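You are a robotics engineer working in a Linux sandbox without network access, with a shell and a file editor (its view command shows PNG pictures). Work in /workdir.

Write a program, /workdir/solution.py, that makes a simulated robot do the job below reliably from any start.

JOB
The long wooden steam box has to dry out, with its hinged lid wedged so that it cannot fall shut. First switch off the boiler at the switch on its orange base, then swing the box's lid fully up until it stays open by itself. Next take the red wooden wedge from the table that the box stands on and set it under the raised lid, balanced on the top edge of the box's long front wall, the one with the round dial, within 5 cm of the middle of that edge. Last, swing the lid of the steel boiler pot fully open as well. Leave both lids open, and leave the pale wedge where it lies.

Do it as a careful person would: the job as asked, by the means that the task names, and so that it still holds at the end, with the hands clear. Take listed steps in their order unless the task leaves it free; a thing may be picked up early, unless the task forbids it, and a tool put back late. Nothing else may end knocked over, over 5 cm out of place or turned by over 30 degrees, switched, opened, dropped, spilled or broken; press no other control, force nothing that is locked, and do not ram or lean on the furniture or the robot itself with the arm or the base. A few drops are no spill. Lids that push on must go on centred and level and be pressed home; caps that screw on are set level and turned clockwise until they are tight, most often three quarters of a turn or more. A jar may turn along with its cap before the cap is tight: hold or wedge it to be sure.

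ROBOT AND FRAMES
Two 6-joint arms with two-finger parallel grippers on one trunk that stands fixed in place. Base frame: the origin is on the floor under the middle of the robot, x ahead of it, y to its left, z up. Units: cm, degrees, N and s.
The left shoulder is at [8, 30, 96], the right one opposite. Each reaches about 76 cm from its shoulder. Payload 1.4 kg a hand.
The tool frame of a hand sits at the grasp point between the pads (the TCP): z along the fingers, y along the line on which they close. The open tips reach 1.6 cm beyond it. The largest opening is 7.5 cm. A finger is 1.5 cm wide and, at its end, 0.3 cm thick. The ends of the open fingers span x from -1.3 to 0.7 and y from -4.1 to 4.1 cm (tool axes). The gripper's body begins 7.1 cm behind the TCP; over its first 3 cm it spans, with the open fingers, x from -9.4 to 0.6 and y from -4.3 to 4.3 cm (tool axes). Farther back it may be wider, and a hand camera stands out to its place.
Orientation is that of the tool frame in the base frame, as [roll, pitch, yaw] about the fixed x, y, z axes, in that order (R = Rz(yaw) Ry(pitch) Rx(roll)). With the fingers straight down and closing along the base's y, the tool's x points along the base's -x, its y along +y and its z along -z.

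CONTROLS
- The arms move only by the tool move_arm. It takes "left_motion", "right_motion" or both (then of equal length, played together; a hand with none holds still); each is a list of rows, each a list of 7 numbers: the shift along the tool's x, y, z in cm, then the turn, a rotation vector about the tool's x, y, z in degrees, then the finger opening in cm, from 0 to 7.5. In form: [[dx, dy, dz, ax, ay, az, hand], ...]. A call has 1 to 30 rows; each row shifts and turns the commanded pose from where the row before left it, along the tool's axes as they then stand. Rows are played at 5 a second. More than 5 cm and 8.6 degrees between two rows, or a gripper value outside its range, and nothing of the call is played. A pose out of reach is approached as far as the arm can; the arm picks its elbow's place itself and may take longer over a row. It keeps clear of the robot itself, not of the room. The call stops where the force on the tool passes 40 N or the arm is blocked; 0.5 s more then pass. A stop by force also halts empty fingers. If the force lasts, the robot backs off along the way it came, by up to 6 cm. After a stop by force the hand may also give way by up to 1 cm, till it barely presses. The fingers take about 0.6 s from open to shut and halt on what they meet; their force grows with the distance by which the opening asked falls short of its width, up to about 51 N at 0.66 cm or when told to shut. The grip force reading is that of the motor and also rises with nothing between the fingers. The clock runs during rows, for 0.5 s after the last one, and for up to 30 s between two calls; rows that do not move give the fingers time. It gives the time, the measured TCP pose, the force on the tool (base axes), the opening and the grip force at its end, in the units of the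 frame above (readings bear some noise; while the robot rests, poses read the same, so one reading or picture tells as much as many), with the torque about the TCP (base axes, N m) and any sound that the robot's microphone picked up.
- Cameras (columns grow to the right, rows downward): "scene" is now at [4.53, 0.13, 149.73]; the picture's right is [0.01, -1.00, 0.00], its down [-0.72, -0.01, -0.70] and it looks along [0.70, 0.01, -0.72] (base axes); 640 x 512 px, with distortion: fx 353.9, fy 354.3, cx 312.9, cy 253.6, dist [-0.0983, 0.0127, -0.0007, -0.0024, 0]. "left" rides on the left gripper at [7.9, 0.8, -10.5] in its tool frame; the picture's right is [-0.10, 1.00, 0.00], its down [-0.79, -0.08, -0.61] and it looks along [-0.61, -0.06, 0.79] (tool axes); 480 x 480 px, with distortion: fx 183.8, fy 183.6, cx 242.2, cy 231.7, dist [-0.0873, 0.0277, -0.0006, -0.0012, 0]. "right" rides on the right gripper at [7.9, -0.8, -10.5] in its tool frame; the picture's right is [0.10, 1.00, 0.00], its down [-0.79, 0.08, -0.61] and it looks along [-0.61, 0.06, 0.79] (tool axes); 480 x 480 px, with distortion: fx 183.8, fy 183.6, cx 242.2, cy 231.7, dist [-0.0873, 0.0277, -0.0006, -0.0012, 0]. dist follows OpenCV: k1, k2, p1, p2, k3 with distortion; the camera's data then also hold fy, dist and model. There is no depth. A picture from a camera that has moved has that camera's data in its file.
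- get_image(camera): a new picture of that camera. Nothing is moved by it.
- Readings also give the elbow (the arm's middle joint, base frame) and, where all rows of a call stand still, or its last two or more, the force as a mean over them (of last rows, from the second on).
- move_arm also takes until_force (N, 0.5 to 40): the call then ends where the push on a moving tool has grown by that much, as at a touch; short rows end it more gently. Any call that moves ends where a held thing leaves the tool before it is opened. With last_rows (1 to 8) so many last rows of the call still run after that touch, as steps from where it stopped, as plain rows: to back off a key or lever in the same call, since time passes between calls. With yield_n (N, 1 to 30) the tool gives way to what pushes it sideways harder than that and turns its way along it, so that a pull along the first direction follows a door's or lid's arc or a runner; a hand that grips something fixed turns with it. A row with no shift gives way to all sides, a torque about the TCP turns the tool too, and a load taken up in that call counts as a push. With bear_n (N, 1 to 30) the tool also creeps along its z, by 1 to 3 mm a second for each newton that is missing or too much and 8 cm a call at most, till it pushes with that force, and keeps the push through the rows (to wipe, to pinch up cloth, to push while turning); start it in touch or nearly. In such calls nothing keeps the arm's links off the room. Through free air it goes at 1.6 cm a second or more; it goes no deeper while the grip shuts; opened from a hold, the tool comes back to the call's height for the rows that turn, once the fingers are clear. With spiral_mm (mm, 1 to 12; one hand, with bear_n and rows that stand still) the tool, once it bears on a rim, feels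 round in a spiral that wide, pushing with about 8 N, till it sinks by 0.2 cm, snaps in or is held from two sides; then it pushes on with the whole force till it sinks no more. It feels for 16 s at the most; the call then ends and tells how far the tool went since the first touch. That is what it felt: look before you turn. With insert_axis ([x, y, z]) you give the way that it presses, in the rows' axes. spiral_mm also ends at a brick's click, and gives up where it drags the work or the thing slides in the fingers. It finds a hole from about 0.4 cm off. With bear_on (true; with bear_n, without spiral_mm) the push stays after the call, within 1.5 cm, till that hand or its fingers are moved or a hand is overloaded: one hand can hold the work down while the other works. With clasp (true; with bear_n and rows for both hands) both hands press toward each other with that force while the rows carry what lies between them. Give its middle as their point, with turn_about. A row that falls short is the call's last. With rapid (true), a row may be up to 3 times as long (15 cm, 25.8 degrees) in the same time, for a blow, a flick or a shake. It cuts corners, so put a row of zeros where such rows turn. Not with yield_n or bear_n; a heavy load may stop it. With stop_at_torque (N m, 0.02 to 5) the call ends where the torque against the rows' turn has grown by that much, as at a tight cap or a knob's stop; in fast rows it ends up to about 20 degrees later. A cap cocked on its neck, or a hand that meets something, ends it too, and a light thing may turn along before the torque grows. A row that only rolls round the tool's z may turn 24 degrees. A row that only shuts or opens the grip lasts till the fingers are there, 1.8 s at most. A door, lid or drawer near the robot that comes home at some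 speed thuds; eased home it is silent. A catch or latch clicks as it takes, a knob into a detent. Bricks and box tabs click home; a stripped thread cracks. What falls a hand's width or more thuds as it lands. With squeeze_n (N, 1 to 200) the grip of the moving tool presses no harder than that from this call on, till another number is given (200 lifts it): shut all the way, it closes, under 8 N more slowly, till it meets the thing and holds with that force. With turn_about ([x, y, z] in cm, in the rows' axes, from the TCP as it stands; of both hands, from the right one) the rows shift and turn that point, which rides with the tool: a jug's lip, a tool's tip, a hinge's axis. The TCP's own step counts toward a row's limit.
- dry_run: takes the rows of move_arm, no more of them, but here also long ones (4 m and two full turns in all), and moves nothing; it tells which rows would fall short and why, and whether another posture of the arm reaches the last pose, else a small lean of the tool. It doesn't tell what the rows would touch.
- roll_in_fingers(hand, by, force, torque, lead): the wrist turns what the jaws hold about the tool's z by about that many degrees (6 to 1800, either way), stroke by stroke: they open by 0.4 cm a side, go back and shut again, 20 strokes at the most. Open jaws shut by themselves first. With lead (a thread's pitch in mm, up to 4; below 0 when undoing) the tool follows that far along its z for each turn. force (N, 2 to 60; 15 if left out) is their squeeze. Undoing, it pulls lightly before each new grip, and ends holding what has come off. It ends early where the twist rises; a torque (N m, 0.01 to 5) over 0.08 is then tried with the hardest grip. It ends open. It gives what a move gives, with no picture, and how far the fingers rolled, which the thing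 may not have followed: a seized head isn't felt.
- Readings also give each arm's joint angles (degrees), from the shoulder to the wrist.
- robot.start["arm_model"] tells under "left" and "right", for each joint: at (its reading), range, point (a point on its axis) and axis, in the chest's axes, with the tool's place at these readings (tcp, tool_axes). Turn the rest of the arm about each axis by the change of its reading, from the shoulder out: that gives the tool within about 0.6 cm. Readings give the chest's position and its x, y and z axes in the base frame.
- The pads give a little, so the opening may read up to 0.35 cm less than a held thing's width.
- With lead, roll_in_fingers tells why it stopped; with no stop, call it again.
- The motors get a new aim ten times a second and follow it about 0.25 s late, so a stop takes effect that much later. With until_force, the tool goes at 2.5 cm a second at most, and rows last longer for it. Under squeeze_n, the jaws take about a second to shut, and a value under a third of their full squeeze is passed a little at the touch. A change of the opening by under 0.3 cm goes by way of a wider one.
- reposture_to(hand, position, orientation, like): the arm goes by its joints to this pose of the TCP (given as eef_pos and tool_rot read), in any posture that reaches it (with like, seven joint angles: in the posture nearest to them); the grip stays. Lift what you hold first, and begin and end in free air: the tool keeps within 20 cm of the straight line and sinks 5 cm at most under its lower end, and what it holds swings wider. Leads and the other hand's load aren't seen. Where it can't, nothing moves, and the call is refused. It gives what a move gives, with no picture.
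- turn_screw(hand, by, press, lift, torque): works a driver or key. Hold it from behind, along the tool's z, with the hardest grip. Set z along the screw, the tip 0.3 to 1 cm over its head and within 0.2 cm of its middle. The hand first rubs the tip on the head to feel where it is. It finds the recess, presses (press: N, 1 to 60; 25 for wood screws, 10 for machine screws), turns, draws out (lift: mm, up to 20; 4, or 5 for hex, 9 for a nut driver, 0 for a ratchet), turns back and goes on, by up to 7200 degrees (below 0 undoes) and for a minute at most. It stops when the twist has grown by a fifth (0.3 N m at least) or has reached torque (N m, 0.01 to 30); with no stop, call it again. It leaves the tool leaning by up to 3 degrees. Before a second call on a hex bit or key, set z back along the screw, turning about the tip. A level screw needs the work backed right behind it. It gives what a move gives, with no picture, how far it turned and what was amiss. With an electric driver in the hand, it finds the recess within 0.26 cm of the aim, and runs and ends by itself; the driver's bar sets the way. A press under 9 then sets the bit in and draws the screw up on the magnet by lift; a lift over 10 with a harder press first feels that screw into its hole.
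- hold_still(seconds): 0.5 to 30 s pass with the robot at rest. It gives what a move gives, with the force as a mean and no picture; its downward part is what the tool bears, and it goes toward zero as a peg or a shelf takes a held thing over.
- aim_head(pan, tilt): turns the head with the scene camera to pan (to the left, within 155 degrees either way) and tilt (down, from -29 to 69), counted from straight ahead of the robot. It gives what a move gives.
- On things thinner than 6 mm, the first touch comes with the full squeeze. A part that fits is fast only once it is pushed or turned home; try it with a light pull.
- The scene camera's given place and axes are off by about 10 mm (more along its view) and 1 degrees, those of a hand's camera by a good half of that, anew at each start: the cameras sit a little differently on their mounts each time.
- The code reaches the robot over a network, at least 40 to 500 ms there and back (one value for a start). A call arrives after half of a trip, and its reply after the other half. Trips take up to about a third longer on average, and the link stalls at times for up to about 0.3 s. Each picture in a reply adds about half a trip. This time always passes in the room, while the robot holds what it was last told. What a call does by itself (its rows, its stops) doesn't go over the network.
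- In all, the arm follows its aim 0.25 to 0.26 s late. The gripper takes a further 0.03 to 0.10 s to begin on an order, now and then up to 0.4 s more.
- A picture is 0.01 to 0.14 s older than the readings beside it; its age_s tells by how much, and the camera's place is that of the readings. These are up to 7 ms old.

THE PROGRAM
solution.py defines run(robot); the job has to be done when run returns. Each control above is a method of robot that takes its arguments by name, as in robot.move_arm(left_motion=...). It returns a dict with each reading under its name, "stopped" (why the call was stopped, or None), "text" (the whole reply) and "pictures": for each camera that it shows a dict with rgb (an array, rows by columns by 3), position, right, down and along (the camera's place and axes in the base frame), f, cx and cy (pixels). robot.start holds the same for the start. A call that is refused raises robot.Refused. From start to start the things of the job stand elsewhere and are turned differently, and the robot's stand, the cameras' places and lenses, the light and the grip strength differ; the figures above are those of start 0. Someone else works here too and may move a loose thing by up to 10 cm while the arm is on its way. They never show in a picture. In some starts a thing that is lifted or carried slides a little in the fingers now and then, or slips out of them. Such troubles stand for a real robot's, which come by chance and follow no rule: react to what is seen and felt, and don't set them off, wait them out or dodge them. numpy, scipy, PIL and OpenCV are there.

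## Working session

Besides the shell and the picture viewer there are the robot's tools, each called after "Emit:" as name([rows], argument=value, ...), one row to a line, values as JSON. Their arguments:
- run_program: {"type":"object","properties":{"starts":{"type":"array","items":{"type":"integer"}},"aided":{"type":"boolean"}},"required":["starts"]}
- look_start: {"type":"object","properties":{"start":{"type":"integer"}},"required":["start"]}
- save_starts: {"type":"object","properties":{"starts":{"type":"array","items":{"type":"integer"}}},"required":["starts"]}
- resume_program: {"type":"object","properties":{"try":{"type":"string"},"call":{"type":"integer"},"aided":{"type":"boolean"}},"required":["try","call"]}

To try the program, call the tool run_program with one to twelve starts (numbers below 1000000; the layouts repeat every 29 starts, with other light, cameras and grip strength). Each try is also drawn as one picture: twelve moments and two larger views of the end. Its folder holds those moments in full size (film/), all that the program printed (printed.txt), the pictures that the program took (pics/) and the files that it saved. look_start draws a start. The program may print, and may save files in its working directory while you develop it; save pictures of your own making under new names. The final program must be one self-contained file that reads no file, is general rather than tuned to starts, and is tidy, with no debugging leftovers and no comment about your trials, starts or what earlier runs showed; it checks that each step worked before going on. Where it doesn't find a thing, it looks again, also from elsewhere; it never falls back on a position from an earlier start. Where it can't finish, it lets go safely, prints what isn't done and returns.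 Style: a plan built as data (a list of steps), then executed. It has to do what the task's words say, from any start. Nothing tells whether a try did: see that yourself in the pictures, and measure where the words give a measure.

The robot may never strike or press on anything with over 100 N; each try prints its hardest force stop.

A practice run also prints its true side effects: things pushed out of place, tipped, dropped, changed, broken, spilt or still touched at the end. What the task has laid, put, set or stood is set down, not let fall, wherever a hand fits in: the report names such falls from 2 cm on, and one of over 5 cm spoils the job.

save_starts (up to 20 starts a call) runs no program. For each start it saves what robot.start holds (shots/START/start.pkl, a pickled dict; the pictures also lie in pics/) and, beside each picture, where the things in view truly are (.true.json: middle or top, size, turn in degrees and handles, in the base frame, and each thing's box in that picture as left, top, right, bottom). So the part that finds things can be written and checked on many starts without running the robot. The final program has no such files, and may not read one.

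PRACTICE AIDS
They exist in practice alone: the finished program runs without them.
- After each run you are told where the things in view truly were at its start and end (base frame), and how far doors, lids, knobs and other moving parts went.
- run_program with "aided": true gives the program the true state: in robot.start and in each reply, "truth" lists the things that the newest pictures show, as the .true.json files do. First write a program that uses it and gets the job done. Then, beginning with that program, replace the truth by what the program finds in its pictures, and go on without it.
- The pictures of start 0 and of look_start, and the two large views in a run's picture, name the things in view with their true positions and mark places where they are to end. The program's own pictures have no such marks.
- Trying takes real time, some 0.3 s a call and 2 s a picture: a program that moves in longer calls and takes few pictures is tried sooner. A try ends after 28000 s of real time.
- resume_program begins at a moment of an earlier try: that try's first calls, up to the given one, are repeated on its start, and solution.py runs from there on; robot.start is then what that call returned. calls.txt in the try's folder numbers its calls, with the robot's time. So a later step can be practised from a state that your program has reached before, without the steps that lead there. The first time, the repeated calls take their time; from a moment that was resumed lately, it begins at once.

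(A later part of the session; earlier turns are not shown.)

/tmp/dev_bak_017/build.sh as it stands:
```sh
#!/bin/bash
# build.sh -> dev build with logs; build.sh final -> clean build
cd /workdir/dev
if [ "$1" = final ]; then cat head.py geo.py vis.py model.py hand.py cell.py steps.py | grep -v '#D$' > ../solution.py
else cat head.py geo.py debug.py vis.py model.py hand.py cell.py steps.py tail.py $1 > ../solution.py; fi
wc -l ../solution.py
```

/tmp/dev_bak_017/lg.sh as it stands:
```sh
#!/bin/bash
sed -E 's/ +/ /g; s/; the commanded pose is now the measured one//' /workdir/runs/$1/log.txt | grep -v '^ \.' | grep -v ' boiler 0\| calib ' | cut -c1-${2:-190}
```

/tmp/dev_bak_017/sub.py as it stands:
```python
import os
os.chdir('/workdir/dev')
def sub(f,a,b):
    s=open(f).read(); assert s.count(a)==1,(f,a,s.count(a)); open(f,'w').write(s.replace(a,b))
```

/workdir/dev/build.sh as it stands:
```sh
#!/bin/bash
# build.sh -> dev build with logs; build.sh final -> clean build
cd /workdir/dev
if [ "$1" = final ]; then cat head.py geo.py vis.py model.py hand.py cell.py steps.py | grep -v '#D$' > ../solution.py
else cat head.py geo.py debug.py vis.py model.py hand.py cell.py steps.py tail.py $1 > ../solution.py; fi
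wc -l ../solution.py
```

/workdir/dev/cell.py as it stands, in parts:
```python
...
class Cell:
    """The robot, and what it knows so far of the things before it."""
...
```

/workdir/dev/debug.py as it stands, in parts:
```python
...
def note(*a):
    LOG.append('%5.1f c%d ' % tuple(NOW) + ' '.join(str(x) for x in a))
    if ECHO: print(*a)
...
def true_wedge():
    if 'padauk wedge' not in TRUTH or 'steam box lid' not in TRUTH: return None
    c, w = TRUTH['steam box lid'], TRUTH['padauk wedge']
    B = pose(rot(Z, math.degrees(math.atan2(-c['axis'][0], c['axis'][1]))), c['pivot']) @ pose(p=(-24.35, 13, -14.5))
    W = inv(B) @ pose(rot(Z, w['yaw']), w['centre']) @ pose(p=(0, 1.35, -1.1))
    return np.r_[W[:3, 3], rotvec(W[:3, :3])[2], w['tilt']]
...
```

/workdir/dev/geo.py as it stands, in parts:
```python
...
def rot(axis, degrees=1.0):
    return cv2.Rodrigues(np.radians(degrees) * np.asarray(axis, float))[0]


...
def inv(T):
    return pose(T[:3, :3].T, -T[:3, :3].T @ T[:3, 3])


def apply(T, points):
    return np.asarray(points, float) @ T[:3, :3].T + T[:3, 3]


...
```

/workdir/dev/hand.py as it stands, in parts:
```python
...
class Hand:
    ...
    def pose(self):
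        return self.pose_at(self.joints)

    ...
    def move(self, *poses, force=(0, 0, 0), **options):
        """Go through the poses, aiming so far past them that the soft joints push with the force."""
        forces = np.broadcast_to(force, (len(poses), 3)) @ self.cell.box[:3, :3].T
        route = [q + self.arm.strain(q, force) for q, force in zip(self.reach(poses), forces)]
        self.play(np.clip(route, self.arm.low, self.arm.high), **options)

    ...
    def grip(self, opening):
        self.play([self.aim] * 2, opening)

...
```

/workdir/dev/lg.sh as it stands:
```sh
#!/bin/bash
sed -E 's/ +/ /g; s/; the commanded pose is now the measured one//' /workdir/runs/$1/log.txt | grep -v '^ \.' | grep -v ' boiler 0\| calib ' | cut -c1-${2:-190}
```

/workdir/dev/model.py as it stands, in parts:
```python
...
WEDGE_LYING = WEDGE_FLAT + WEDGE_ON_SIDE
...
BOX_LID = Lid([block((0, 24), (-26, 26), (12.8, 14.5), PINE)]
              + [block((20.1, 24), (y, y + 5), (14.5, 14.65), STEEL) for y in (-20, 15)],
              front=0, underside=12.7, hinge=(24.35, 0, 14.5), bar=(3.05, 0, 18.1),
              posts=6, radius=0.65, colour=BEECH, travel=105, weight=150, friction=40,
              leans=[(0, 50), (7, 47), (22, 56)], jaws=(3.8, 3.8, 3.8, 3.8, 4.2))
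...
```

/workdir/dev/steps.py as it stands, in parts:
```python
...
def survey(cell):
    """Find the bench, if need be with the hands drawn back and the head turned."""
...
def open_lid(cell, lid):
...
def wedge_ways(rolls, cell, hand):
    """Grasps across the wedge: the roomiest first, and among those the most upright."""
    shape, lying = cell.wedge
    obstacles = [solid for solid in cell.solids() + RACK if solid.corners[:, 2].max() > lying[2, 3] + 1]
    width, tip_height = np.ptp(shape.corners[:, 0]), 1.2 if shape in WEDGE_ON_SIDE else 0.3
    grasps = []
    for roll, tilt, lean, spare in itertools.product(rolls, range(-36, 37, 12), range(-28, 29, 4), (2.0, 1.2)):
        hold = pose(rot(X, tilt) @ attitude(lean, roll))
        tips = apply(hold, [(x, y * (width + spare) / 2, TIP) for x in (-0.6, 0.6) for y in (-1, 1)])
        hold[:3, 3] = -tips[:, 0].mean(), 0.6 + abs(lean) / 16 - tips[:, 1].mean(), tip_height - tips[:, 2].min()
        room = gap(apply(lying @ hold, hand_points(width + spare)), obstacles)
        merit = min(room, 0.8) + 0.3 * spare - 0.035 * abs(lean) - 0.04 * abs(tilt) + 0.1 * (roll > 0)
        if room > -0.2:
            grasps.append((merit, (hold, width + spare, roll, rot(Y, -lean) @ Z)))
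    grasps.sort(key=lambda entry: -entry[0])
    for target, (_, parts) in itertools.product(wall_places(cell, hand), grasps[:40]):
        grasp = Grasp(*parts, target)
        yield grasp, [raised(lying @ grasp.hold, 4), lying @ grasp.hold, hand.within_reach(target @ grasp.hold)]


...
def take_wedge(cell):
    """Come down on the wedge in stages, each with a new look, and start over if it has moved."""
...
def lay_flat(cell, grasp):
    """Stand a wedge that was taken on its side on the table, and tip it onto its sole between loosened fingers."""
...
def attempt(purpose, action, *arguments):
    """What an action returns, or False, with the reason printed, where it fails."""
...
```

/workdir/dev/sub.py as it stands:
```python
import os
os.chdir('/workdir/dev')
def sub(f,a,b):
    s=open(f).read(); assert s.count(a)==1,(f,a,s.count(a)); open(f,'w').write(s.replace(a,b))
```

```bash
cd /workdir/dev; cat hand.py debug.py tail.py ex9.py mkdrop.py mkdrop2.py
```

```text
# ------------------------------------------------------------------- hands


class Failed(Exception):
    """A step could not be done, or was seen not to have worked."""


class Stopped(Failed):
    """The robot cut a move short."""


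def difference(a, b):
    """Shift and turn that lead from pose b to pose a."""
    return np.r_[a[:3, 3] - b[:3, 3], rotvec(a[:3, :3] @ b[:3, :3].T)]


def nudged(T, change):
    return pose(rot(change[3:]) @ T[:3, :3], T[:3, 3] + change[:3])


class Arm:
    """The kinematics of one arm, in the base frame."""

    JOINTS = [0, 1, 3, 4, 5, 6]
    GIVE = np.degrees(0.01 / np.array([80, 80, 80, 10, 10, 10]))  # degrees for each N cm
    FRICTION = np.array([0.2, 0.7, 0.45, 0.33, 0.36, 0.3])        # degrees by which a joint trails its aim

    def __init__(self, start, side):
        model = {key: np.array(value, float) for key, value in start["arm_model"][side].items()}
        chest = pose(np.array(start["chest axes"], float).T, start["chest position"])
        self.home = model["at"][self.JOINTS]
        self.low, self.high = model["range"][self.JOINTS].T + [[3], [-3]]
        self.points = apply(chest, model["point"][self.JOINTS])
        self.axes = unit(model["axis"][self.JOINTS] @ chest[:3, :3].T)
        self.tool = chest @ pose(Rotation.from_matrix(model["tool_axes"].T).as_matrix(), model["tcp"])

    def chain(self, q):
        """The tool's pose, and the point and axis of each joint."""
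        T, points, axes = np.eye(4), [], []
        for point, axis, turn in zip(self.points, self.axes, q - self.home):
            points.append(apply(T, point))
            axes.append(T[:3, :3] @ axis)
            T = T @ about(point, rot(axis, turn))
        return T @ self.tool, np.array(points), np.array(axes)

    def jacobian(self, q):
        T, points, axes = self.chain(q)
        return T, np.c_[np.radians(np.cross(axes, T[:3, 3] - points)), axes].T

    def strain(self, q, force):
        """How far the soft joints must be aimed past where they stand to push with a force."""
        return self.GIVE * (np.degrees(self.jacobian(q)[1][:3]).T @ force)

    def solve(self, goal, near):
        """Joint angles that reach the goal, if possible near the given ones; else None."""
        weights = np.array([1, 1, 1, 0.35, 0.35, 0.35])
        for q in (near, self.home):
            for _ in range(25):
                T, J = self.jacobian(q)
                miss, J = difference(goal, T) * weights, J * weights[:, None]
                if np.linalg.norm(miss) < 0.03:
                    return q
                step = np.linalg.solve(J.T @ J + 2e-4 * np.eye(6), J.T @ miss)
                q = np.clip(q + step * min(1, 20 / np.abs(step).max()), self.low, self.high)
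        return None


class Hand:
    """One gripper. It is led by poses in the box's frame, and learns from its camera where it truly is."""

    def __init__(self, cell, side):
        self.cell, self.side = cell, side
        self.outward = 1 if side == "left" else -1
        self.arm = Arm(cell.robot.start, side)
        self.aim, self.aim_is_sure, self.sag, self.opening = self.joints, True, np.zeros(6), WIDEST
        self.given_mount = inv(self.arm.chain(self.joints)[0]) @ View(cell.robot.start["pictures"][side]).pose
        self.mount, self.mount_score = self.given_mount, 0.3
        self.sightings, self.fit = [], []

    def reading(self, name):
        return self.cell.readings[f"{self.side}_{name}"]

    @property
    def joints(self):
        return np.array(self.reading("joint angles"), float)[Arm.JOINTS]

    @property
    def width(self):
        return max(float(self.reading("gripper_width")), 0.0)

    @property
    def push(self):
        return -self.cell.box[:3, :3].T @ self.reading("ft_force")

    # -- where the hand truly is

    def _posture(self, q):
        """Joint angles, with how offsets of the joints, the camera's mount and the box move the tool there."""
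        T, J = self.arm.jacobian(q)
        yaw = np.r_[np.radians(np.cross(Z, T[:3, 3] - self.cell.box[:3, 3])), Z]
        return q, np.c_[J * [1, 1, 1, 2, 2, 2], np.r_[np.zeros((3, 3)), 0.6 * T[:3, :3]],
                        np.eye(6)[:, :3] * [1.2, 1.2, 0.3], yaw]

    @staticmethod
    def _covariance(a, b):
        near = math.exp(-0.5 * np.sum(((a[0] - b[0]) / 30) ** 2))
        return a[1] @ b[1].T + near * np.diag(np.repeat([0.2, 0.4], 3) ** 2)

    def error(self, q):
        """The true pose less the read one, by regression on the sightings so far."""
        here = self._posture(q)
        return sum((self._covariance(here, there) @ weight for there, weight in self.fit), np.zeros(6))

    def learn(self, camera):
        """Take in that the camera was seen to be at this pose."""
        self.sightings = [s for s in self.sightings if np.abs(s[0] - self.joints).max() > 3]
        self.sightings.append((self.joints, camera))
        postures = [self._posture(q) for q, _ in self.sightings]
        errors = [difference(self.cell.box @ seen @ inv(self.mount), self.arm.chain(q)[0])
                  for q, seen in self.sightings]
        gram = np.block([[self._covariance(a, b) for b in postures] for a in postures])
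        noise = np.diag(np.tile(np.repeat([0.07, 0.3], 3) ** 2, len(postures)))
        self.fit = list(zip(postures, np.linalg.solve(gram + noise, np.concatenate(errors)).reshape(-1, 6)))

    def pose_at(self, q):
        return inv(self.cell.box) @ nudged(self.arm.chain(q)[0], self.error(q))

    @property
    def pose(self):
        return self.pose_at(self.joints)

    def picture(self):
        """A new picture. Where it shows the fingers wide open, they tell how the camera sits on the hand."""
        view = View(self.cell.robot.get_image(camera=self.side)["pictures"][self.side])
        if self.width > WIDEST - 0.15 and self.mount_score < 0.75:
            solids = fingers(WIDEST, 0, GREY, FINGER[:3]) + [block((-10, 0.8), (-8, 8), (-7, -3.8))]
            mount, score = find_camera(view, solids, self.given_mount, 0.6, 0.7)
            note('calib', self.side, round(score, 2), difference(mount, self.given_mount))  #D
            if score > self.mount_score:
                self.mount, self.mount_score = mount, score
        view.blockers = moved(PALM + fingers(self.width, 0.35), inv(self.mount))
        return view

    def solids(self):
        """The arm as it stands, roughly, in the base frame."""
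        T, points, _ = self.arm.chain(self.joints)
        links = [rod(a, b, LINK_RADIUS + 1, sides=8) for a, b in zip(points, points[1:])]
        return links + moved(PALM + fingers(self.width, 1) + [HAND_CAMERA], T)

    def clearance(self, q, obstacles):
        """How near the hand and the forearm come to any obstacle."""
        joints = apply(inv(self.cell.box), self.arm.chain(q)[1])
        forearm = np.linspace(joints[2:-1], joints[3:], 6).reshape(-1, 3)
        return min(gap(apply(self.pose_at(q), hand_points(self.opening)), obstacles),
                   gap(forearm, obstacles) - LINK_RADIUS)

    # -- motion

    def route(self, poses):
        """Joint angles that truly reach each of the poses in turn, or None."""
        q, route = self.aim, []
        for goal in poses:
            for _ in range(2):
                q = self.arm.solve(nudged(self.cell.box @ goal, -self.error(q)), q)
                if q is None:
                    return None
            route.append(q)
        return route

    def reach(self, poses):
        route = self.route(poses)
        if route is None:
            raise Failed(f"the {self.side} hand cannot reach")
        return route

    def within_reach(self, goal, pivot=None):
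        """The goal, leant toward the box by as little as the arm's reach demands."""
        for lean in (0, 2, 4, 6, 9, 12, 16, 20, 26, 34):
            leant = about(goal[:3, 3] if pivot is None else pivot, rot(Y, -lean)) @ goal
            if self.route([leant, pose(p=(1, 0, 0.4)) @ leant]):
                return leant
        return goal

    def play(self, route, opening=None, pace=3.0):
        """Run through joint angles, at `pace` cm a row at the most, with one opening for all or for each."""
        openings = np.broadcast_to(self.opening if opening is None else opening, len(route))
        rows, q, T = [], self.aim, self.arm.chain(self.aim)[0]
        for goal, opening in zip(route, openings):
            self.opening = float(opening)
            coarse = [self.arm.chain(p)[0] for p in np.linspace(q, goal, 9)]
            strides = np.array([difference(b, a) for a, b in zip(coarse, coarse[1:])]).reshape(-1, 2, 3)
            count = math.ceil(8 * (np.linalg.norm(strides, axis=2) / [pace, 2.5 * pace]).max() + 1e-6)
            for q in np.linspace(q, goal, count + 1)[1:]:
                before, T = T, self.arm.chain(q)[0]
                step = inv(before) @ T
                rows.append(([*step[:3, 3].tolist(), *rotvec(step[:3, :3]).tolist(), self.opening], q))
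        for first in range(0, len(rows), 30):
            part = rows[first:first + 30]
            reply = self.cell.call("move_arm", **{self.side + "_motion": [row for row, _ in part]})
            self.aim = part[-1][1]
            if reply["stopped"]:
                self.aim, self.aim_is_sure = self.joints, False
                raise Stopped(reply["stopped"])

    def move(self, *poses, force=(0, 0, 0), **options):
        """Go through the poses, aiming so far past them that the soft joints push with the force."""
        forces = np.broadcast_to(force, (len(poses), 3)) @ self.cell.box[:3, :3].T
        route = [q + self.arm.strain(q, force) for q, force in zip(self.reach(poses), forces)]
        self.play(np.clip(route, self.arm.low, self.arm.high), **options)

    def regain_aim(self):
        """A stop leaves the arm's aim unsure. In free air, set it anew to where the hand stands."""
        if not self.aim_is_sure:
            self.aim = self.joints
            with contextlib.suppress(Failed):
                self.cell.call("reposture_to", hand=self.side, position=self.reading("eef_pos"),
                               orientation=self.reading("tool_rot"), like=self.reading("joint angles"))
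                self.aim_is_sure = True

    def grip(self, opening):
        self.play([self.aim] * 2, opening)

    def slide(self, goal, pace=0.7):
        """A short, exact move: it allows for the joints' friction and for as much sag as they now show."""
        lag, (q,) = np.clip(self.aim - self.joints, -2, 2), self.reach([goal])
        self.sag = np.clip(self.sag, lag - Arm.FRICTION, lag + Arm.FRICTION)
        self.play([q + self.sag + np.clip(2 * (q - self.joints), -Arm.FRICTION, Arm.FRICTION)], pace=pace)

    def settle(self, goal, within=0.15):
        """Take up what friction has left between the hand and a goal in free air."""
        for _ in range(5):
            quiet('settle', difference(self.pose, goal), 'dq', self.aim - self.joints, 'q', self.joints)  #D
            if np.linalg.norm(difference(goal, self.pose)[:3]) < within:
                break
            self.slide(goal)
        note('settled', difference(self.pose, goal), 'dq', self.aim - self.joints)  #D
        if np.linalg.norm(difference(goal, self.pose)[:3]) > 0.8:
            raise Failed(f"the {self.side} hand does not get to where it is aimed")

import pickle, time
np.set_printoptions(suppress=True, precision=2, linewidth=200)
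LOG, PICS, TRUTH, NOW = [], [], {}, [0, 0]
ECHO = False
def note(*a):
    LOG.append('%5.1f c%d ' % tuple(NOW) + ' '.join(str(x) for x in a))
    if ECHO: print(*a)
def quiet(*a):
    LOG.append('        . ' + ' '.join(str(x) for x in a))
def keep(name, view, solids, camera):
    PICS.append((name, dict(rgb=view.rgb, K=view.K, dist=view.dist, blockers=[s.corners for s in view.blockers]), [(s.corners, s.colour, s.traced) for s in solids], camera))
    return '#%d' % (len(PICS) - 1)
def called(cell):
    r = cell.readings
    NOW[0] = r.get('time_s', 0); NOW[1] += 1
    TRUTH.update({x['name']: x for x in r.get('truth') or []})
    if r.get('heard') or r.get('stopped'): note('!!', r.get('heard'), r.get('stopped'))
def true_now(lid):
    return TRUTH.get('steam box lid' if lid is BOX_LID else 'boiler lid', {}).get('now')
def true_wedge():
    if 'padauk wedge' not in TRUTH or 'steam box lid' not in TRUTH: return None
    c, w = TRUTH['steam box lid'], TRUTH['padauk wedge']
    B = pose(rot(Z, math.degrees(math.atan2(-c['axis'][0], c['axis'][1]))), c['pivot']) @ pose(p=(-24.35, 13, -14.5))
    W = inv(B) @ pose(rot(Z, w['yaw']), w['centre']) @ pose(p=(0, 1.35, -1.1))
    return np.r_[W[:3, 3], rotvec(W[:3, :3])[2], w['tilt']]
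def dump():
    open('log.txt', 'w').write('\n'.join(LOG) + '\n')
    pickle.dump(PICS, open('log.pkl', 'wb'))

_run = run
def run(robot):
    try: _run(robot)
    finally: dump()

def _run(robot):
    global TIP_INWARD
    cell=Cell(robot); survey(cell); open_lid(cell,BOX_LID)
    out=[]; good=TIP_INWARD; n=0
    def state():
        t=true_wedge(); return '(%.1f,%.0f,t%.0f)'%(t[0],t[2],t[4])
    for k in range(10):
        try:
            g=take_wedge(cell); hand=cell.hand; i=WEDGE_LYING.index(cell.wedge.shape)
            up=g.target[:3,:3]@attitude(0,g.roll)
            P=lambda x,z,lean: pose(rot(Y,-lean)@up,(x,13,z))@pose(p=-TIP*Z)
            if i>1:
                a,b=apply(g.target,cell.wedge.shape.corners[:2]); inward=a[0]>b[0]; n+=inward
                TIP_INWARD=TIP_OUTWARD if n%2==0 else good
                lay_flat(cell,g); out.append('%s%s'%('OUT' if not inward else 'IN' if n%2 else 'wrong',state()))
            elif k in (0,9):
                hand.move(P(-4.2,1,10),P(-4.2,0.4,10),pace=0.6); hand.grip(4.4); hand.move(P(-5,4,30),pace=1); hand.move(P(-7.5,2,40),opening=0,pace=1)
                hand.move(P(-7,0.8,40),P(-3.0,0.8,40),pace=0.5); hand.move(P(-6,6,30),opening=4,pace=1); out.append('push'+state())
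            else:
                lean=next(l for l in range(84,40,-3) if hand.route([P(-2.2,2.2,l)]))
                hand.move(P(-4.2,2.5,12),P(-2.2,3,lean),P(-2.2,2.4,lean),pace=1.2); hand.grip(3.7); hand.move(P(-7,2.6,lean-10),P(-8,6,30),pace=0.8)
                out.append('roll%d/%d%s'%(i,lean,state()))
        except Failed as e:
            out.append(str(e)[:28]); note('FAILED',e)
            if 'nowhere' in str(e): break
            attempt('x',let_go,cell)
    print(*out)
import pickle,sys
# usage: start:x,y,z,yaw,roll ...
table={}
for a in sys.argv[1:]:
    s,v=a.split(':'); st=pickle.load(open(f'/workdir/shots/{s}/start.pkl','rb'))
    table[round(float(st['pictures']['scene']['f']),1)]=[float(x) for x in v.split(',')]
open('ex6.py','w').write('''
DROPS=%r
_first=[True]
def dropping(cell):
    if not _first[0]: return set_wedge(cell)
    _first[0]=False
    f=cell.robot.start['pictures']['scene']['f']
    x,y,z,yaw,roll=DROPS[min(DROPS,key=lambda k:abs(k-f))]
    take_wedge(cell); hand=cell.hand; taken=hand.pose; held=inv(taken)@cell.wedge.pose
    lifted=taken@pose(p=-3*Z); goal=placing(hand,held,pose(rot(Z,yaw)@rot(Y,roll),(x,y,z)))
    hand.move(lifted,hand.within_reach(raised(lifted,max(0,goal[2,3]-lifted[2,3]))),goal,pace=1.5)
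    hand.settle(goal,0.3)
    hand.grip(4.5); hand.grip(4.5); hand.grip(0) if z>3 else None
    note('DROPPED',true_wedge())
    hand.aim, hand.aim_is_sure = hand.joints, False
    raise Stopped('test drop')
PLAN[3]=PLAN[3]._replace(act=dropping)
'''%table)
import pickle,sys
table={}
for a in sys.argv[1:]:
    s,v=a.split(':'); st=pickle.load(open(f'/workdir/shots/{s}/start.pkl','rb'))
    table[round(float(st['pictures']['scene']['f']),1)]=[float(x) for x in v.split(',')]
open('ex8.py','w').write('''
DROPS=%r
def _run(robot):
    cell=Cell(robot); survey(cell)
    f=cell.robot.start['pictures']['scene']['f']
    x,lean=DROPS[min(DROPS,key=lambda k:abs(k-f))]
    out=[]
    for z in (9,11,8,12,10,9,11,8,12,10):
        try:
            g=take_wedge(cell); hand=cell.hand; taken=hand.pose; held=inv(taken)@cell.wedge.pose
            askew = np.degrees(np.cross(held[:3, 0], Y)) * np.sign(held[1, 0])
            held = pose(rot(askew / 2) @ held[:3, :3], held[:3, 3] * (1, 0, 1))
            over=g.target@inv(held); R=rot(Y,math.degrees(math.asin(over[0,2]))-lean)@g.target[:3,:3]
            hand.move(pose(p=1.5*cell.wedge.pose[:3,:3]@g.way_out)@taken,*[pose(R,(x,14,h))@inv(held) for h in (2,z/2,z)],pace=1.5)
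            hand.grip(3.8); hand.grip(3.8)
            hand.move(hand.pose@pose(p=-5*Z))
            note('DROPPED',true_wedge()); out.append('%%d:(%%.1f,%%.0f,t%%.0f)'%%(z,true_wedge()[0],true_wedge()[2],true_wedge()[4]))
        except Failed as e:
            out.append(str(e)[:28])
            if 'nowhere' in str(e): break
            attempt('x',let_go,cell)
    print(x,lean,*out)
'''%table)
```

```bash
cd /workdir/dev; ./lg.sh 023_start26 200 | sed -n '/== set the red/,$p' | head -120
```

```text
(no output)
```

```bash
cd /workdir/dev; cat ../runs/023_start26/printed.txt; cat ../runs/023_start15/printed.txt; ./lg.sh 023_start26 170 | grep -v ' look \| travel \| lid \| home ' | sed -n '8,90p'
```

```text
push(-1.4,-0,t0) roll0/69(-1.6,-0,t0) roll0/69(-1.4,-0,t0) roll0/69(-1.6,-0,t0) the fingers shut on nothing stopped in row 18 (left hand roll0/69(-1.4,-0,t0) roll0/69(-1.6,-0,t0) roll0/69(-1.7,-0,t0) push(-1.6,-0,t0)
push(-1.4,-0,t0) stopped in row 13 (left hand stopped in row 14 (left hand stopped in row 14 (left hand stopped in row 12 (left hand stopped in row 15 (left hand stopped in row 12 (left hand stopped in row 14 (left hand stopped in row 13 (left hand push(-1.6,-0,t0)
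 57.9 c29 wedge #9 1.28 0 [-2.57 18.29 -0.05] [-0.48 -0.56 -0.08] true [-2.45 18.35 -0. 0. 0. ]
 57.9 c29 chose left 1 [ 17. 35. 61. 13. 95. -69.] [ 34. 49. 110. 55. 99. -52.]
 62.4 c30 wedge #10 1.19 0 [-2.63 18.41 -0.06] [-0.33 -0.61 -0.12] true [-2.45 18.35 -0. 0. 0. ]
 62.4 c30 grasp [-3.09 20.03 2.34] [ 0.29 -0.01 -0.96] 4.2
 63.8 c31 settled [ 0.12 -0.02 0.08 -0.23 -0.13 0.29] dq [-0.28 0.76 -0.46 -0.58 -0.4 -0.62]
 66.2 c33 settled [ 0.02 -0.02 0.08 0.05 -0.05 -0.27] dq [ 0.04 0.65 -0.33 -0.04 0. 0.25]
 66.2 c33 wedge #11 1.04 0 [-2.62 18.28 -0.09] [-0.63 -0.49 -0.14] true [-2.45 18.35 -0. 0. 0. ]
 69.2 c35 gripped 2.99 [-2.27 18.35 0.2 1. 8. ]
 82.7 c41 wedge #13 1.21 0 [-1.55 11.43 -0.06] [-0.57 -0.7 0.32] true [-1.45 11.45 -0. 0. 0. ]
 82.7 c41 chose left 1 [ 30. 28. 108. 3. 103. -58.] [ 32. 43. 112. 15. 104. -56.]
 89.2 c44 settled [ 0.15 -0.07 -0.08 -0.03 -0.22 0.01] dq [-0.36 0.81 -0.47 -0.33 -0.6 -0.61]
 94.5 c46 wedge #16 1.17 0 [-2.13 11.8 -0.04] [-0.04 -0.78 1.34] true [-1.97 11.85 -0. 1. 0. ]
 94.5 c46 chose left 1 [ 30. 27. 110. 2. 103. -58.] [ 32. 42. 114. 15. 104. -56.]
102.6 c51 settled [ 0.05 -0.02 0.02 -0.22 0.06 -0.01] dq [ 0.08 -0.65 -0.1 -0.43 0.26 0.09]
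108.3 c53 wedge #19 1.21 0 [-2.29 11.85 -0.06] [-0.07 -0.74 1.64] true [-2.2 11.85 -0. 2. 0. ]
108.3 c53 chose left 1 [ 26. 37. 69. 11. 100. -59.] [ 34. 45. 106. 48. 101. -52.]
113.1 c55 wedge #21 1.24 0 [-2.32 11.88 -0.02] [-0.39 -0.6 1.59] true [-2.2 11.85 -0. 2. 0. ]
113.1 c55 chose left 1 [ 26. 37. 69. 11. 99. -59.] [ 34. 45. 106. 48. 101. -52.]
117.0 c56 wedge #22 1.09 0 [-2.39 11.92 -0.02] [-0.36 -0.81 2.03] true [-2.2 11.85 -0. 2. 0. ]
117.0 c56 grasp [-3.04 13.76 2.48] [ 0.36 0.01 -0.93] 4.2
118.3 c57 settled [ 0.09 -0.02 0.06 -0.3 -0.16 0.11] dq [-0.26 0.84 -0.34 -0.63 -0.32 -0.04]
119.9 c58 settled [-0.08 -0.09 -0.07 0.07 0.08 0.08] dq [-0.13 0.7 0.28 -0.92 -0.04 -0.55]
119.9 c58 wedge #23 1.07 0 [-2.37 11.88 -0.13] [-0.58 -0.19 1.66] true [-2.2 11.85 -0. 2. 0. ]
122.8 c60 gripped 2.98 [-1.92 11.95 0.2 3. 11. ]
134.9 c63 wedge #25 1.17 0 [-1.69 10.95 -0.08] [-0.16 -0.28 0.98] true [-1.65 10.95 -0. 0. 0. ]
134.9 c63 chose left 1 [ 30. 29. 107. 4. 103. -57.] [ 33. 43. 112. 16. 104. -55.]
142.6 c67 settled [ 0.04 -0.05 -0.02 -0.29 0.06 -0.09] dq [ 0.09 -0.24 0.2 -0.24 0.33 0.1 ]
148.2 c69 wedge #28 1.2 0 [-2.09 11.05 -0.04] [-0.09 -0.9 0.73] true [-1.97 11.05 -0. 1. 0. ]
148.2 c69 chose left 1 [ 31. 28. 108. 3. 103. -57.] [ 33. 42. 113. 15. 104. -55.]
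156.2 c74 settled [ 0.11 -0.1 0.07 -0.26 -0.24 -0.15] dq [ 0.08 0.84 -0.47 0.66 0.26 0.19]
161.3 c76 wedge #31 1.21 0 [-3.19 11.46 -0.01] [-0.17 -0.7 5.13] true [-3.07 11.44 -0. 5. 0. ]
161.3 c76 chose left 1 [ 28. 37. 69. 12. 101. -54.] [ 34. 45. 106. 48. 101. -52.]
167.0 c78 wedge #33 1.31 0 [-3.19 11.5 -0.03] [-0.35 -0.54 5.05] true [-3.07 11.44 -0. 5. 0. ]
167.0 c78 chose left 1 [ 27. 37. 69. 12. 101. -54.] [ 34. 45. 106. 48. 101. -52.]
171.5 c79 wedge #34 1.13 0 [-3.31 11.62 -0.09] [-0.22 -0.79 5.12] true [-3.07 11.44 -0. 5. 0. ]
171.5 c79 grasp [-4.06 13.42 2.56] [ 0.35 0.03 -0.93] 5.0
172.9 c80 settled [ 0.02 0.02 -0.07 -0.05 -0.02 0.19] dq [-0.32 0.96 -0.5 -0.29 -0.53 -0.67]
174.5 c81 settled [-0.13 -0.03 -0.05 0.08 0.01 -0.38] dq [-0.15 1.2 -0.29 -0.14 -0.27 -0.38]
174.5 c81 wedge #35 1.0 0 [-3.34 11.47 -0.06] [-0.44 0.14 4.84] true [-3.07 11.44 -0. 5. 0. ]
177.5 c83 gripped 3.17 [-3.19 11.44 -0. 6. 2. ]
189.7 c86 wedge #37 1.13 0 [-1.62 10.77 -0.03] [-0.1 -0.05 0.68] true [-1.45 10.75 -0. 0. 0. ]
189.7 c86 chose left 1 [ 31. 29. 106. 4. 103. -57.] [ 33. 43. 111. 16. 104. -55.]
196.6 c90 settled [-0.01 0.01 -0.03 -0.11 0.24 -0.11] dq [-0.13 0.14 0.19 -0.4 0.33 -0.3 ]
201.9 c92 wedge #40 1.18 0 [-2.19 10.89 -0.03] [-0.07 -0.74 3.35] true [-2.02 10.95 -0. 3. 0. ]
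201.9 c92 chose left 1 [ 31. 28. 108. 3. 103. -57.] [ 33. 42. 113. 16. 104. -54.]
211.8 c99 settled [ 0.06 0.02 -0.05 0.16 0.1 -0.3 ] dq [-0.36 -0.2 -0.09 -0.54 -0.52 -0.34]
217.3 c101 wedge #43 1.15 0 [-2.32 10.9 -0.06] [-0.09 -0.57 4.22] true [-2.24 10.95 -0. 4. 0. ]
217.3 c101 chose left 1 [ 28. 37. 76. 7. 103. -55.] [ 35. 43. 108. 41. 104. -53.]
222.3 c103 wedge #45 1.21 0 [-2.33 10.89 -0.05] [-0.38 -0.55 3.99] true [-2.24 10.95 -0. 4. 0. ]
222.3 c103 chose left 1 [ 28. 36. 76. 7. 103. -55.] [ 35. 42. 108. 41. 104. -53.]
226.7 c104 wedge #46 1.05 0 [-2.41 11. -0.12] [-0.54 -0.21 4.33] true [-2.24 10.95 -0. 4. 0. ]
226.7 c104 grasp [-3.23 13.07 2.48] [ 0.41 0.02 -0.91] 4.2
228.0 c105 settled [ 0.07 0.02 -0.07 0.05 -0.21 -0.18] dq [-0.48 0.98 -0.67 -0.4 -0.71 -0.77]
230.5 c107 settled [-0.09 0.08 -0.01 0.07 0.2 -0.03] dq [-0.24 0.52 -0.72 -0.92 0.02 -0.13]
230.5 c107 wedge #47 1.07 0 [-2.34 11.02 -0.13] [-0.74 -0.04 4.23] true [-2.24 10.95 -0. 4. 0. ]
233.4 c109 gripped 3.17 [-2.07 10.94 0.1 5. 3. ]
245.8 c112 wedge #49 1.16 0 [-1.66 10.48 -0.1 ] [-0.28 -0.35 1.7 ] true [-1.57 10.55 -0. 1. 0. ]
245.8 c112 chose left 1 [ 31. 29. 106. 4. 103. -57.] [ 33. 43. 111. 16. 104. -54.]
253.8 c117 settled [ 0.03 -0.05 0.01 0.07 0.22 -0.23] dq [-0.01 0.11 -0.35 -0.47 0.22 0.13]
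259.4 c119 wedge #52 1.16 0 [-2.09 10.6 -0.03] [-0.11 -0.75 3.61] true [-1.92 10.65 -0. 3. 0. ]
259.4 c119 chose left 1 [ 31. 28. 108. 4. 103. -56.] [ 33. 43. 112. 16. 104. -54.]
265.8 c122 settled [ 0.09 -0.13 0.1 -0.32 -0.42 0.16] dq [-0.5 1.21 -0.77 -0.41 -0.65 -0.93]
271.2 c124 wedge #55 1.29 0 [-3.02 11.02 -0.03] [-0.07 -0.67 6.86] true [-2.91 11.04 -0. 7. 0. ]
271.2 c124 chose left 1 [ 29. 36. 76. 7. 104. -53.] [ 35. 42. 109. 41. 104. -52.]
276.4 c126 wedge #57 1.29 0 [-3. 11.03 -0.02] [-0.33 -0.61 6.59] true [-2.91 11.04 -0. 7. 0. ]
276.4 c126 chose left 1 [ 29. 36. 76. 7. 104. -53.] [ 35. 42. 109. 41. 104. -52.]
281.2 c127 wedge #58 1.19 0 [-3.07 11.13 -0.1 ] [-0.37 -0.35 6.61] true [-2.91 11.04 -0. 7. 0. ]
281.2 c127 grasp [-3.98 13.16 2.66] [ 0.41 0.04 -0.91] 5.0
282.6 c128 settled [ 0.07 -0.04 -0.09 0.07 -0.12 -0.22] dq [-0.47 0.89 -0.53 -0.72 -0.72 -0.69]
284.1 c129 settled [ 0.07 0. 0.05 -0.34 -0.37 -0.1 ] dq [-0.17 1.33 -0.21 -0.27 -0.21 -0.15]
284.1 c129 wedge #59 1.01 0 [-3.17 11.24 -0.06] [-0.43 0.39 6.59] true [-2.91 11.04 -0. 7. 0. ]
287.3 c131 gripped 0.0 [-1.45 11.65 -0. 0. 0. ]
287.3 c131 FAILED the fingers shut on nothing
290.0 c133 wedge #61 1.18 0 [-1.54 11.59 -0.05] [-0.5 -0.48 0.09] true [-1.45 11.65 -0. 0. 0. ]
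290.0 c133 chose left 1 [ 30. 28. 108. 3. 103. -58.] [ 32. 43. 113. 15. 104. -56.]
297.7 c137 settled [-0.03 0.01 0. -0.04 -0.01 -0.48] dq [-0.24 0.79 -0.32 0.04 0.19 -0.27]
302.9 c139 wedge #64 1.24 0 [-1.94 11.67 -0.03] [-0.18 -0.76 2.73] true [-1.82 11.65 -0. 3. 0. ]
302.9 c139 chose left 1 [ 30. 28. 109. 3. 103. -58.] [ 32. 42. 114. 15. 104. -56.]
310.0 c142 settled [ 0.16 -0.01 0.07 -0.08 -0.14 -0.04] dq [-0.36 1.33 -0.67 -0.98 -0.65 -0.77]
315.4 c144 wedge #67 1.23 0 [-3.05 11.96 -0.01] [-0.12 -0.67 7.93] true [-2.94 11.94 -0. 8. 0. ]
315.4 c144 chose left 1 [ 28. 35. 76. 7. 104. -53.] [ 35. 41. 110. 41. 104. -51.]
320.9 c146 wedge #69 1.27 0 [-3.04 11.95 -0.04] [-0.32 -0.59 7.75] true [-2.94 11.94 -0. 8. 0. ]
320.9 c146 chose left 1 [ 28. 35. 76. 7. 104. -53.] [ 35. 41. 110. 41. 104. -52.]
```

```bash
cd /workdir/dev; ./lg.sh 023_start15 170 | grep  ' wedge \|!!\|gripped\|FAILED\|grasp' | head -70
```

```text
 45.6 c23 wedge #5 1.14 1 [-4.87 14.34 -0.03] [-0.02 -0.16 0.13] true [-4.75 14.35 -0. 0. 0. ]
 52.8 c25 wedge #7 1.23 0 [-4.86 14.35 0.04] [-0.33 0. 0.03] true [-4.75 14.35 -0. 0. 0. ]
 57.0 c26 wedge #8 1.12 0 [-4.95 14.26 -0.04] [-0.57 0.09 -0.24] true [-4.75 14.35 -0. 0. 0. ]
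 57.0 c26 grasp [-5.06 15.13 2.02] [ 0.07 -0.01 -1. ] 5.0
 64.8 c33 wedge #9 0.99 0 [-4.93 14.11 -0.04] [-0.66 0.07 -0.17] true [-4.75 14.35 -0. 0. 0. ]
 67.6 c35 gripped 2.91 [-4.85 14.35 0.1 0. 2. ]
 79.5 c41 wedge #11 1.12 0 [-1.54 12.64 -0.06] [-0.55 -0.78 0.35] true [-1.45 12.65 -0. 0. 0. ]
 91.2 c46 wedge #14 1.15 0 [-2.96 13.01 -0.02] [-0.33 -0.73 0.54] true [-2.87 12.95 -0. 1. 0. ]
 96.3 c48 wedge #16 1.21 0 [-2.98 12.96 -0.04] [-0.4 -0.51 0.33] true [-2.87 12.95 -0. 1. 0. ]
101.1 c49 wedge #17 0.99 0 [-3.01 13.06 -0.08] [-0.44 -0.32 0.54] true [-2.87 12.95 -0. 1. 0. ]
101.1 c49 grasp [-3.59 14.92 2.43] [ 0.35 -0. -0.94] 4.2
104.3 c51 wedge #18 0.9 0 [-3.02 12.97 -0.07] [-0.25 -0.13 0.52] true [-2.87 12.95 -0. 1. 0. ]
107.1 c53 gripped 3.0 [-2.4 13.15 0.3 2. 12. ]
110.4 c54 !! None stopped in row 13 (left hand): the force on the tool passed its limit at 43 N (the readings are from after the stop)
110.4 c54 FAILED stopped in row 13 (left hand): the force on the tool passed its limit at 43 N (the readings are from after the stop)
113.2 c56 wedge #20 1.03 0 [-2.06 11.07 -0.08] [-0.65 -0.09 2.88] true [-2.02 11.15 -0. 3. 0. ]
128.6 c65 wedge #23 1.17 0 [-3.08 11.33 -0.03] [-0.29 -0.58 4.03] true [-2.94 11.35 -0. 4. 0. ]
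134.6 c67 wedge #25 1.2 0 [-3.1 11.36 -0.03] [-0.42 -0.64 3.94] true [-2.94 11.35 -0. 4. 0. ]
140.0 c68 wedge #26 1.0 0 [-3.18 11.43 -0.08] [-0.36 -0.72 3.97] true [-2.94 11.35 -0. 4. 0. ]
140.0 c68 grasp [-3.89 13.25 2.56] [ 0.35 0.02 -0.94] 5.0
145.6 c73 wedge #27 0.94 0 [-3.23 11.35 -0.11] [-0.53 -0.33 3.64] true [-2.94 11.35 -0. 4. 0. ]
148.5 c75 gripped 3.16 [-2.97 11.34 -0. 5. 1. ]
151.9 c76 !! None stopped in row 14 (left hand): the force on the tool passed its limit at 43 N (the readings are from after the stop)
151.9 c76 FAILED stopped in row 14 (left hand): the force on the tool passed its limit at 43 N (the readings are from after the stop)
154.3 c78 wedge #29 1.03 0 [-2.02 11.06 -0.08] [-0.73 -0.06 2.98] true [-1.92 11.05 -0. 3. 0. ]
169.7 c86 wedge #32 1.11 0 [-3.28 11.45 -0.03] [-0.34 -0.52 4.05] true [-3.14 11.45 -0. 4. 0. ]
174.3 c88 wedge #34 1.23 0 [-3.28 11.46 -0.04] [-0.37 -0.68 3.96] true [-3.14 11.45 -0. 4. 0. ]
178.4 c89 wedge #35 1.0 0 [-3.3 11.54 -0.04] [-0.39 -0.72 4.03] true [-3.14 11.45 -0. 4. 0. ]
178.4 c89 grasp [-4.01 13.36 2.6 ] [ 0.35 0.02 -0.94] 5.0
186.9 c97 wedge #36 0.95 0 [-3.31 11.46 -0.05] [-0.43 -0.3 3.99] true [-3.14 11.45 -0. 4. 0. ]
189.7 c99 gripped 3.09 [-2.99 11.54 0.1 6. 4. ]
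193.2 c100 !! None stopped in row 14 (left hand): the force on the tool passed its limit at 44 N (the readings are from after the stop)
193.2 c100 FAILED stopped in row 14 (left hand): the force on the tool passed its limit at 44 N (the readings are from after the stop)
195.9 c102 wedge #38 1.02 0 [-2. 10.96 -0.1 ] [-0.83 -0. 2.34] true [-1.92 11.05 -0. 3. 0. ]
209.6 c109 wedge #41 1.09 0 [-3.41 11.36 -0.04] [-0.38 -0.36 4.16] true [-3.34 11.35 -0. 4. 0. ]
219.0 c111 wedge #43 1.24 0 [-3.47 11.32 0.06] [ 0.07 -0.9 4.26] true [-3.34 11.35 -0. 4. 0. ]
223.3 c112 wedge #44 1.26 0 [-3.52 11.34 -0. ] [ 0.11 -0.97 4.05] true [-3.34 11.35 -0. 4. 0. ]
223.3 c112 grasp [-4.12 12.9 2.52] [ 0.29 0.02 -0.96] 5.0
228.8 c117 wedge #45 1.22 0 [-3.5 11.19 0.02] [ 0.39 -1.06 3.97] true [-3.34 11.35 -0. 4. 0. ]
231.8 c119 gripped 2.96 [-2.97 11.24 0.3 5. 11. ]
234.8 c120 !! None stopped in row 12 (left hand): the force on the tool passed its limit at 44 N (the readings are from after the stop)
234.8 c120 FAILED stopped in row 12 (left hand): the force on the tool passed its limit at 44 N (the readings are from after the stop)
237.2 c122 wedge #47 1.16 0 [-1.99 11.18 -0.03] [-0.07 -0.68 2.69] true [-1.92 11.15 -0. 3. 0. ]
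255.3 c129 wedge #50 1.13 0 [-2.5 11.39 -0.09] [-0.3 -0.61 4.14] true [-2.44 11.45 -0. 4. 0. ]
260.4 c131 wedge #52 1.21 0 [-2.5 11.36 -0.08] [-0.43 -0.61 3.89] true [-2.44 11.45 -0. 4. 0. ]
264.7 c132 wedge #53 0.96 0 [-2.55 11.48 -0.1 ] [-0.55 -0.19 3.82] true [-2.44 11.45 -0. 4. 0. ]
264.7 c132 grasp [-3.35 13.56 2.5 ] [ 0.41 0.02 -0.91] 4.2
269.2 c136 wedge #54 0.85 0 [-2.61 11.5 -0.08] [-0.57 0.29 3.99] true [-2.44 11.45 -0. 4. 0. ]
272.2 c138 gripped 3.06 [-2.17 11.44 0.2 5. 7. ]
275.8 c139 !! None stopped in row 15 (left hand): the force on the tool passed its limit at 44 N (the readings are from after the stop)
275.8 c139 FAILED stopped in row 15 (left hand): the force on the tool passed its limit at 44 N (the readings are from after the stop)
278.2 c141 wedge #56 1.01 0 [-2. 10.91 -0.09] [-0.71 0.01 2.75] true [-1.92 10.95 -0. 3. 0. ]
291.2 c147 wedge #59 1.12 0 [-3.8 11.48 -0.02] [-0.3 -0.58 5.76] true [-3.69 11.44 -0. 6. 0. ]
301.5 c149 wedge #61 1.25 0 [-3.85 11.43 0.08] [ 0.01 -0.68 5.86] true [-3.69 11.44 -0. 6. 0. ]
306.3 c150 wedge #62 1.23 0 [-3.98 11.34 0.01] [ 0.05 -1.02 5.55] true [-3.69 11.44 -0. 6. 0. ]
306.3 c150 grasp [-4.48 12.64 2.38] [ 0.22 0.02 -0.97] 5.0
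312.6 c155 wedge #63 1.24 0 [-3.9 11.31 0.03] [ 0.31 -0.85 5.66] true [-3.69 11.44 -0. 6. 0. ]
315.7 c157 gripped 3.05 [-3.61 11.44 0.1 7. 3. ]
318.8 c158 !! None stopped in row 12 (left hand): the force on the tool passed its limit at 45 N (the readings are from after the stop)
318.8 c158 FAILED stopped in row 12 (left hand): the force on the tool passed its limit at 45 N (the readings are from after the stop)
321.2 c160 wedge #65 1.17 0 [-2.03 11.22 -0. ] [-0.06 -0.63 2.48] true [-1.9 11.25 -0. 2. 0. ]
340.8 c167 wedge #68 1.12 0 [-2.82 11.47 -0.05] [-0.4 -0.64 1.84] true [-2.7 11.45 -0. 2. 0. ]
345.4 c169 wedge #70 1.22 0 [-2.83 11.49 -0.04] [-0.32 -0.44 1.65] true [-2.7 11.45 -0. 2. 0. ]
349.9 c170 wedge #71 1.0 0 [-2.85 11.49 -0.07] [-0.46 -0.22 1.74] true [-2.7 11.45 -0. 2. 0. ]
349.9 c170 grasp [-3.46 13.35 2.44] [ 0.35 0. -0.94] 4.2
355.0 c174 wedge #72 0.91 0 [-2.93 11.28 -0.08] [-0.33 -0.31 1.44] true [-2.7 11.45 -0. 2. 0. ]
358.2 c176 gripped 3.02 [-2.22 11.55 0.2 3. 9. ]
361.5 c177 !! None stopped in row 14 (left hand): the force on the tool passed its limit at 45 N (the readings are from after the stop)
361.5 c177 FAILED stopped in row 14 (left hand): the force on the tool passed its limit at 45 N (the readings are from after the stop)
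364.1 c179 wedge #74 1.02 0 [-1.92 11.24 -0.08] [-0.58 -0.12 2.17] true [-1.9 11.25 -0. 2. 0. ]
```

```bash
cd /workdir/dev; cat > /tmp/e.py <<'EOF'
from sub import *
sub('steps.py', """        merit = min(room, 0.8) + 0.3 * spare - 0.035 * abs(lean) - 0.04 * abs(tilt) + 0.1 * (roll > 0)
""", """        merit = min(room, 0.8) + spare * (0.3 - abs(lean) / 50) - abs(lean) / 90 - abs(tilt) / 25 + 0.1 * (roll > 0)
""")
EOF
PYTHONPATH=$PYTHONPATH:/workdir/dev python3 /tmp/e.py
cat > ex10.py <<'EOF'

def _run(robot):
    cell=Cell(robot); survey(cell); open_lid(cell,BOX_LID)
    out=[]
    def state():
        t=true_wedge(); return '(%.1f,%.0f,%.0f,t%.0f)'%(t[0],t[1],t[2],t[4])
    for k,z in enumerate((9,10,11,8,10,9,11,10,9,10,11,10)):
        try:
            g=take_wedge(cell); hand=cell.hand; i=WEDGE_LYING.index(cell.wedge.shape)
            if i>1:
                a,b=apply(g.target,cell.wedge.shape.corners[:2]); inward=a[0]>b[0]
                lay_flat(cell,g); out.append('%s%s'%('IN' if inward else 'OUT',state()))
                continue
            taken=hand.pose; held=inv(taken)@cell.wedge.pose
            askew = np.degrees(np.cross(held[:3, 0], Y)) * np.sign(held[1, 0])
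            held = pose(rot(askew / 2) @ held[:3, :3], held[:3, 3] * (1, 0, 1))
            over=g.target@inv(held); R=rot(Y,math.degrees(math.asin(over[0,2]))-22)@g.target[:3,:3]
            hand.move(pose(p=1.5*cell.wedge.pose[:3,:3]@g.way_out)@taken,*[pose(R,(-4.0,14,h))@inv(held) for h in (2,z/2,z)],pace=1.5)
            hand.grip(3.8); hand.grip(3.8)
            hand.move(hand.pose@pose(p=-5*Z))
            note('DROPPED',true_wedge()); out.append('d%d/%d%s'%(i,z,state()))
        except Failed as e:
            out.append(str(e)[:28]); note('FAILED',e)
            if 'nowhere' in str(e): break
            attempt('x',let_go,cell)
    print(*out)
EOF
./build.sh ex10.py; grep -h . ../runs/02[01]_*/printed.txt | cut -c1-260
```

```text
1455 ../solution.py
check failed switch off the boiler
check failed swing the box's lid fully up
check failed set the red wedge on the box's front wall
check failed swing the pot's lid fully open
Done, but not seen to hold at the end: swing the pot's lid fully open.
check failed switch off the boiler
check failed swing the box's lid fully up
Trying to set the red wedge on the box's front wall: stopped in row 8 (left hand): the held thing left the tool; the commanded pose is now the measured one.
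check failed set the red wedge on the box's front wall
Trying to set the red wedge on the box's front wall: neither hand reaches there.
check failed set the red wedge on the box's front wall
Trying to set the red wedge on the box's front wall: the red wedge is nowhere on the bench.
check failed set the red wedge on the box's front wall
Trying to set the red wedge on the box's front wall: the red wedge is nowhere on the bench.
check failed set the red wedge on the box's front wall
Not done: set the red wedge on the box's front wall.
Not done: swing the pot's lid fully open.
check failed switch off the boiler
check failed swing the box's lid fully up
check failed set the red wedge on the box's front wall
Trying to set the red wedge on the box's front wall: the left hand does not get to where it is aimed.
check failed set the red wedge on the box's front wall
Trying to set the red wedge on the box's front wall: neither hand reaches there.
check failed set the red wedge on the box's front wall
Trying to set the red wedge on the box's front wall: neither hand reaches there.
check failed set the red wedge on the box's front wall
Trying to take a last look: no camera shows how the switch stands.
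Done, but not seen to hold at the end: switch off the boiler.
Not done: set the red wedge on the box's front wall.
Not done: swing the pot's lid fully open.
-4.2 4.0 9:(-2.7,-0,t0) 11:(-1.1,0,t90) 8:(-4.3,-1,t169) 12:(-3.0,-0,t0) 10:(-1.4,0,t90) the wedge is no longer betwe 11:(-2.7,-1,t169) 8:(-4.8,-1,t169) 12:(-4.6,-1,t169) 10:(-6.6,-72,t0)
-4.2 4.0 9:(-4.4,-0,t0) 11:(-4.6,-0,t0) 8:(-11.7,-72,t0) the red wedge is nowhere on 
-2.9 20.0 the left hand does not get t 11:(-2.3,-0,t0) 8:(-56.7,-73,t169) the red wedge is nowhere on 
-4.2 4.0 the left hand does not get t the left hand does not get t the left hand does not get t the left hand does not get t the left hand does not get t the left hand does not get t the left hand does not get t the left hand does not get t the left hand does 
-2.9 20.0 the left hand does not get t the left hand does not get t the left hand does not get t the left hand does not get t the left hand does not get t the left hand does not get t the left hand does not get t the left hand does not get t the left hand does
Trying to x: the left hand cannot reach.
-2.9 20.0 9:(-1.8,-0,t0) neither hand reaches there neither hand reaches there neither hand reaches there neither hand reaches there neither hand reaches there neither hand reaches there neither hand reaches there neither hand reaches there neither hand reache
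```

```bash
cd /workdir/dev; grep -l t90 ../runs/02[01]_*/printed.txt; grep -n 'merit = min' steps.py; sed -i 's/over\[0,2\]))-22)/over[0,2]))-4)/; s/(-4.0,14,h)/(-4.1,16,h)/; s/(9,10,11,8,10,9,11,10,9,10,11,10)/(11,10,11,10,11,10,11,10,11,10,11,10)/' ex10.py; ./build.sh ex10.py; tail -22 ../solution.py | head -8
```

```text
../runs/021_start15/printed.txt
271:        merit = min(room, 0.8) + spare * (0.3 - abs(lean) / 50) - abs(lean) / 90 - abs(tilt) / 25 + 0.1 * (roll > 0)
1455 ../solution.py
    def state():
        t=true_wedge(); return '(%.1f,%.0f,%.0f,t%.0f)'%(t[0],t[1],t[2],t[4])
    for k,z in enumerate((11,10,11,10,11,10,11,10,11,10,11,10)):
        try:
            g=take_wedge(cell); hand=cell.hand; i=WEDGE_LYING.index(cell.wedge.shape)
            if i>1:
                a,b=apply(g.target,cell.wedge.shape.corners[:2]); inward=a[0]>b[0]
                lay_flat(cell,g); out.append('%s%s'%('IN' if inward else 'OUT',state()))
```

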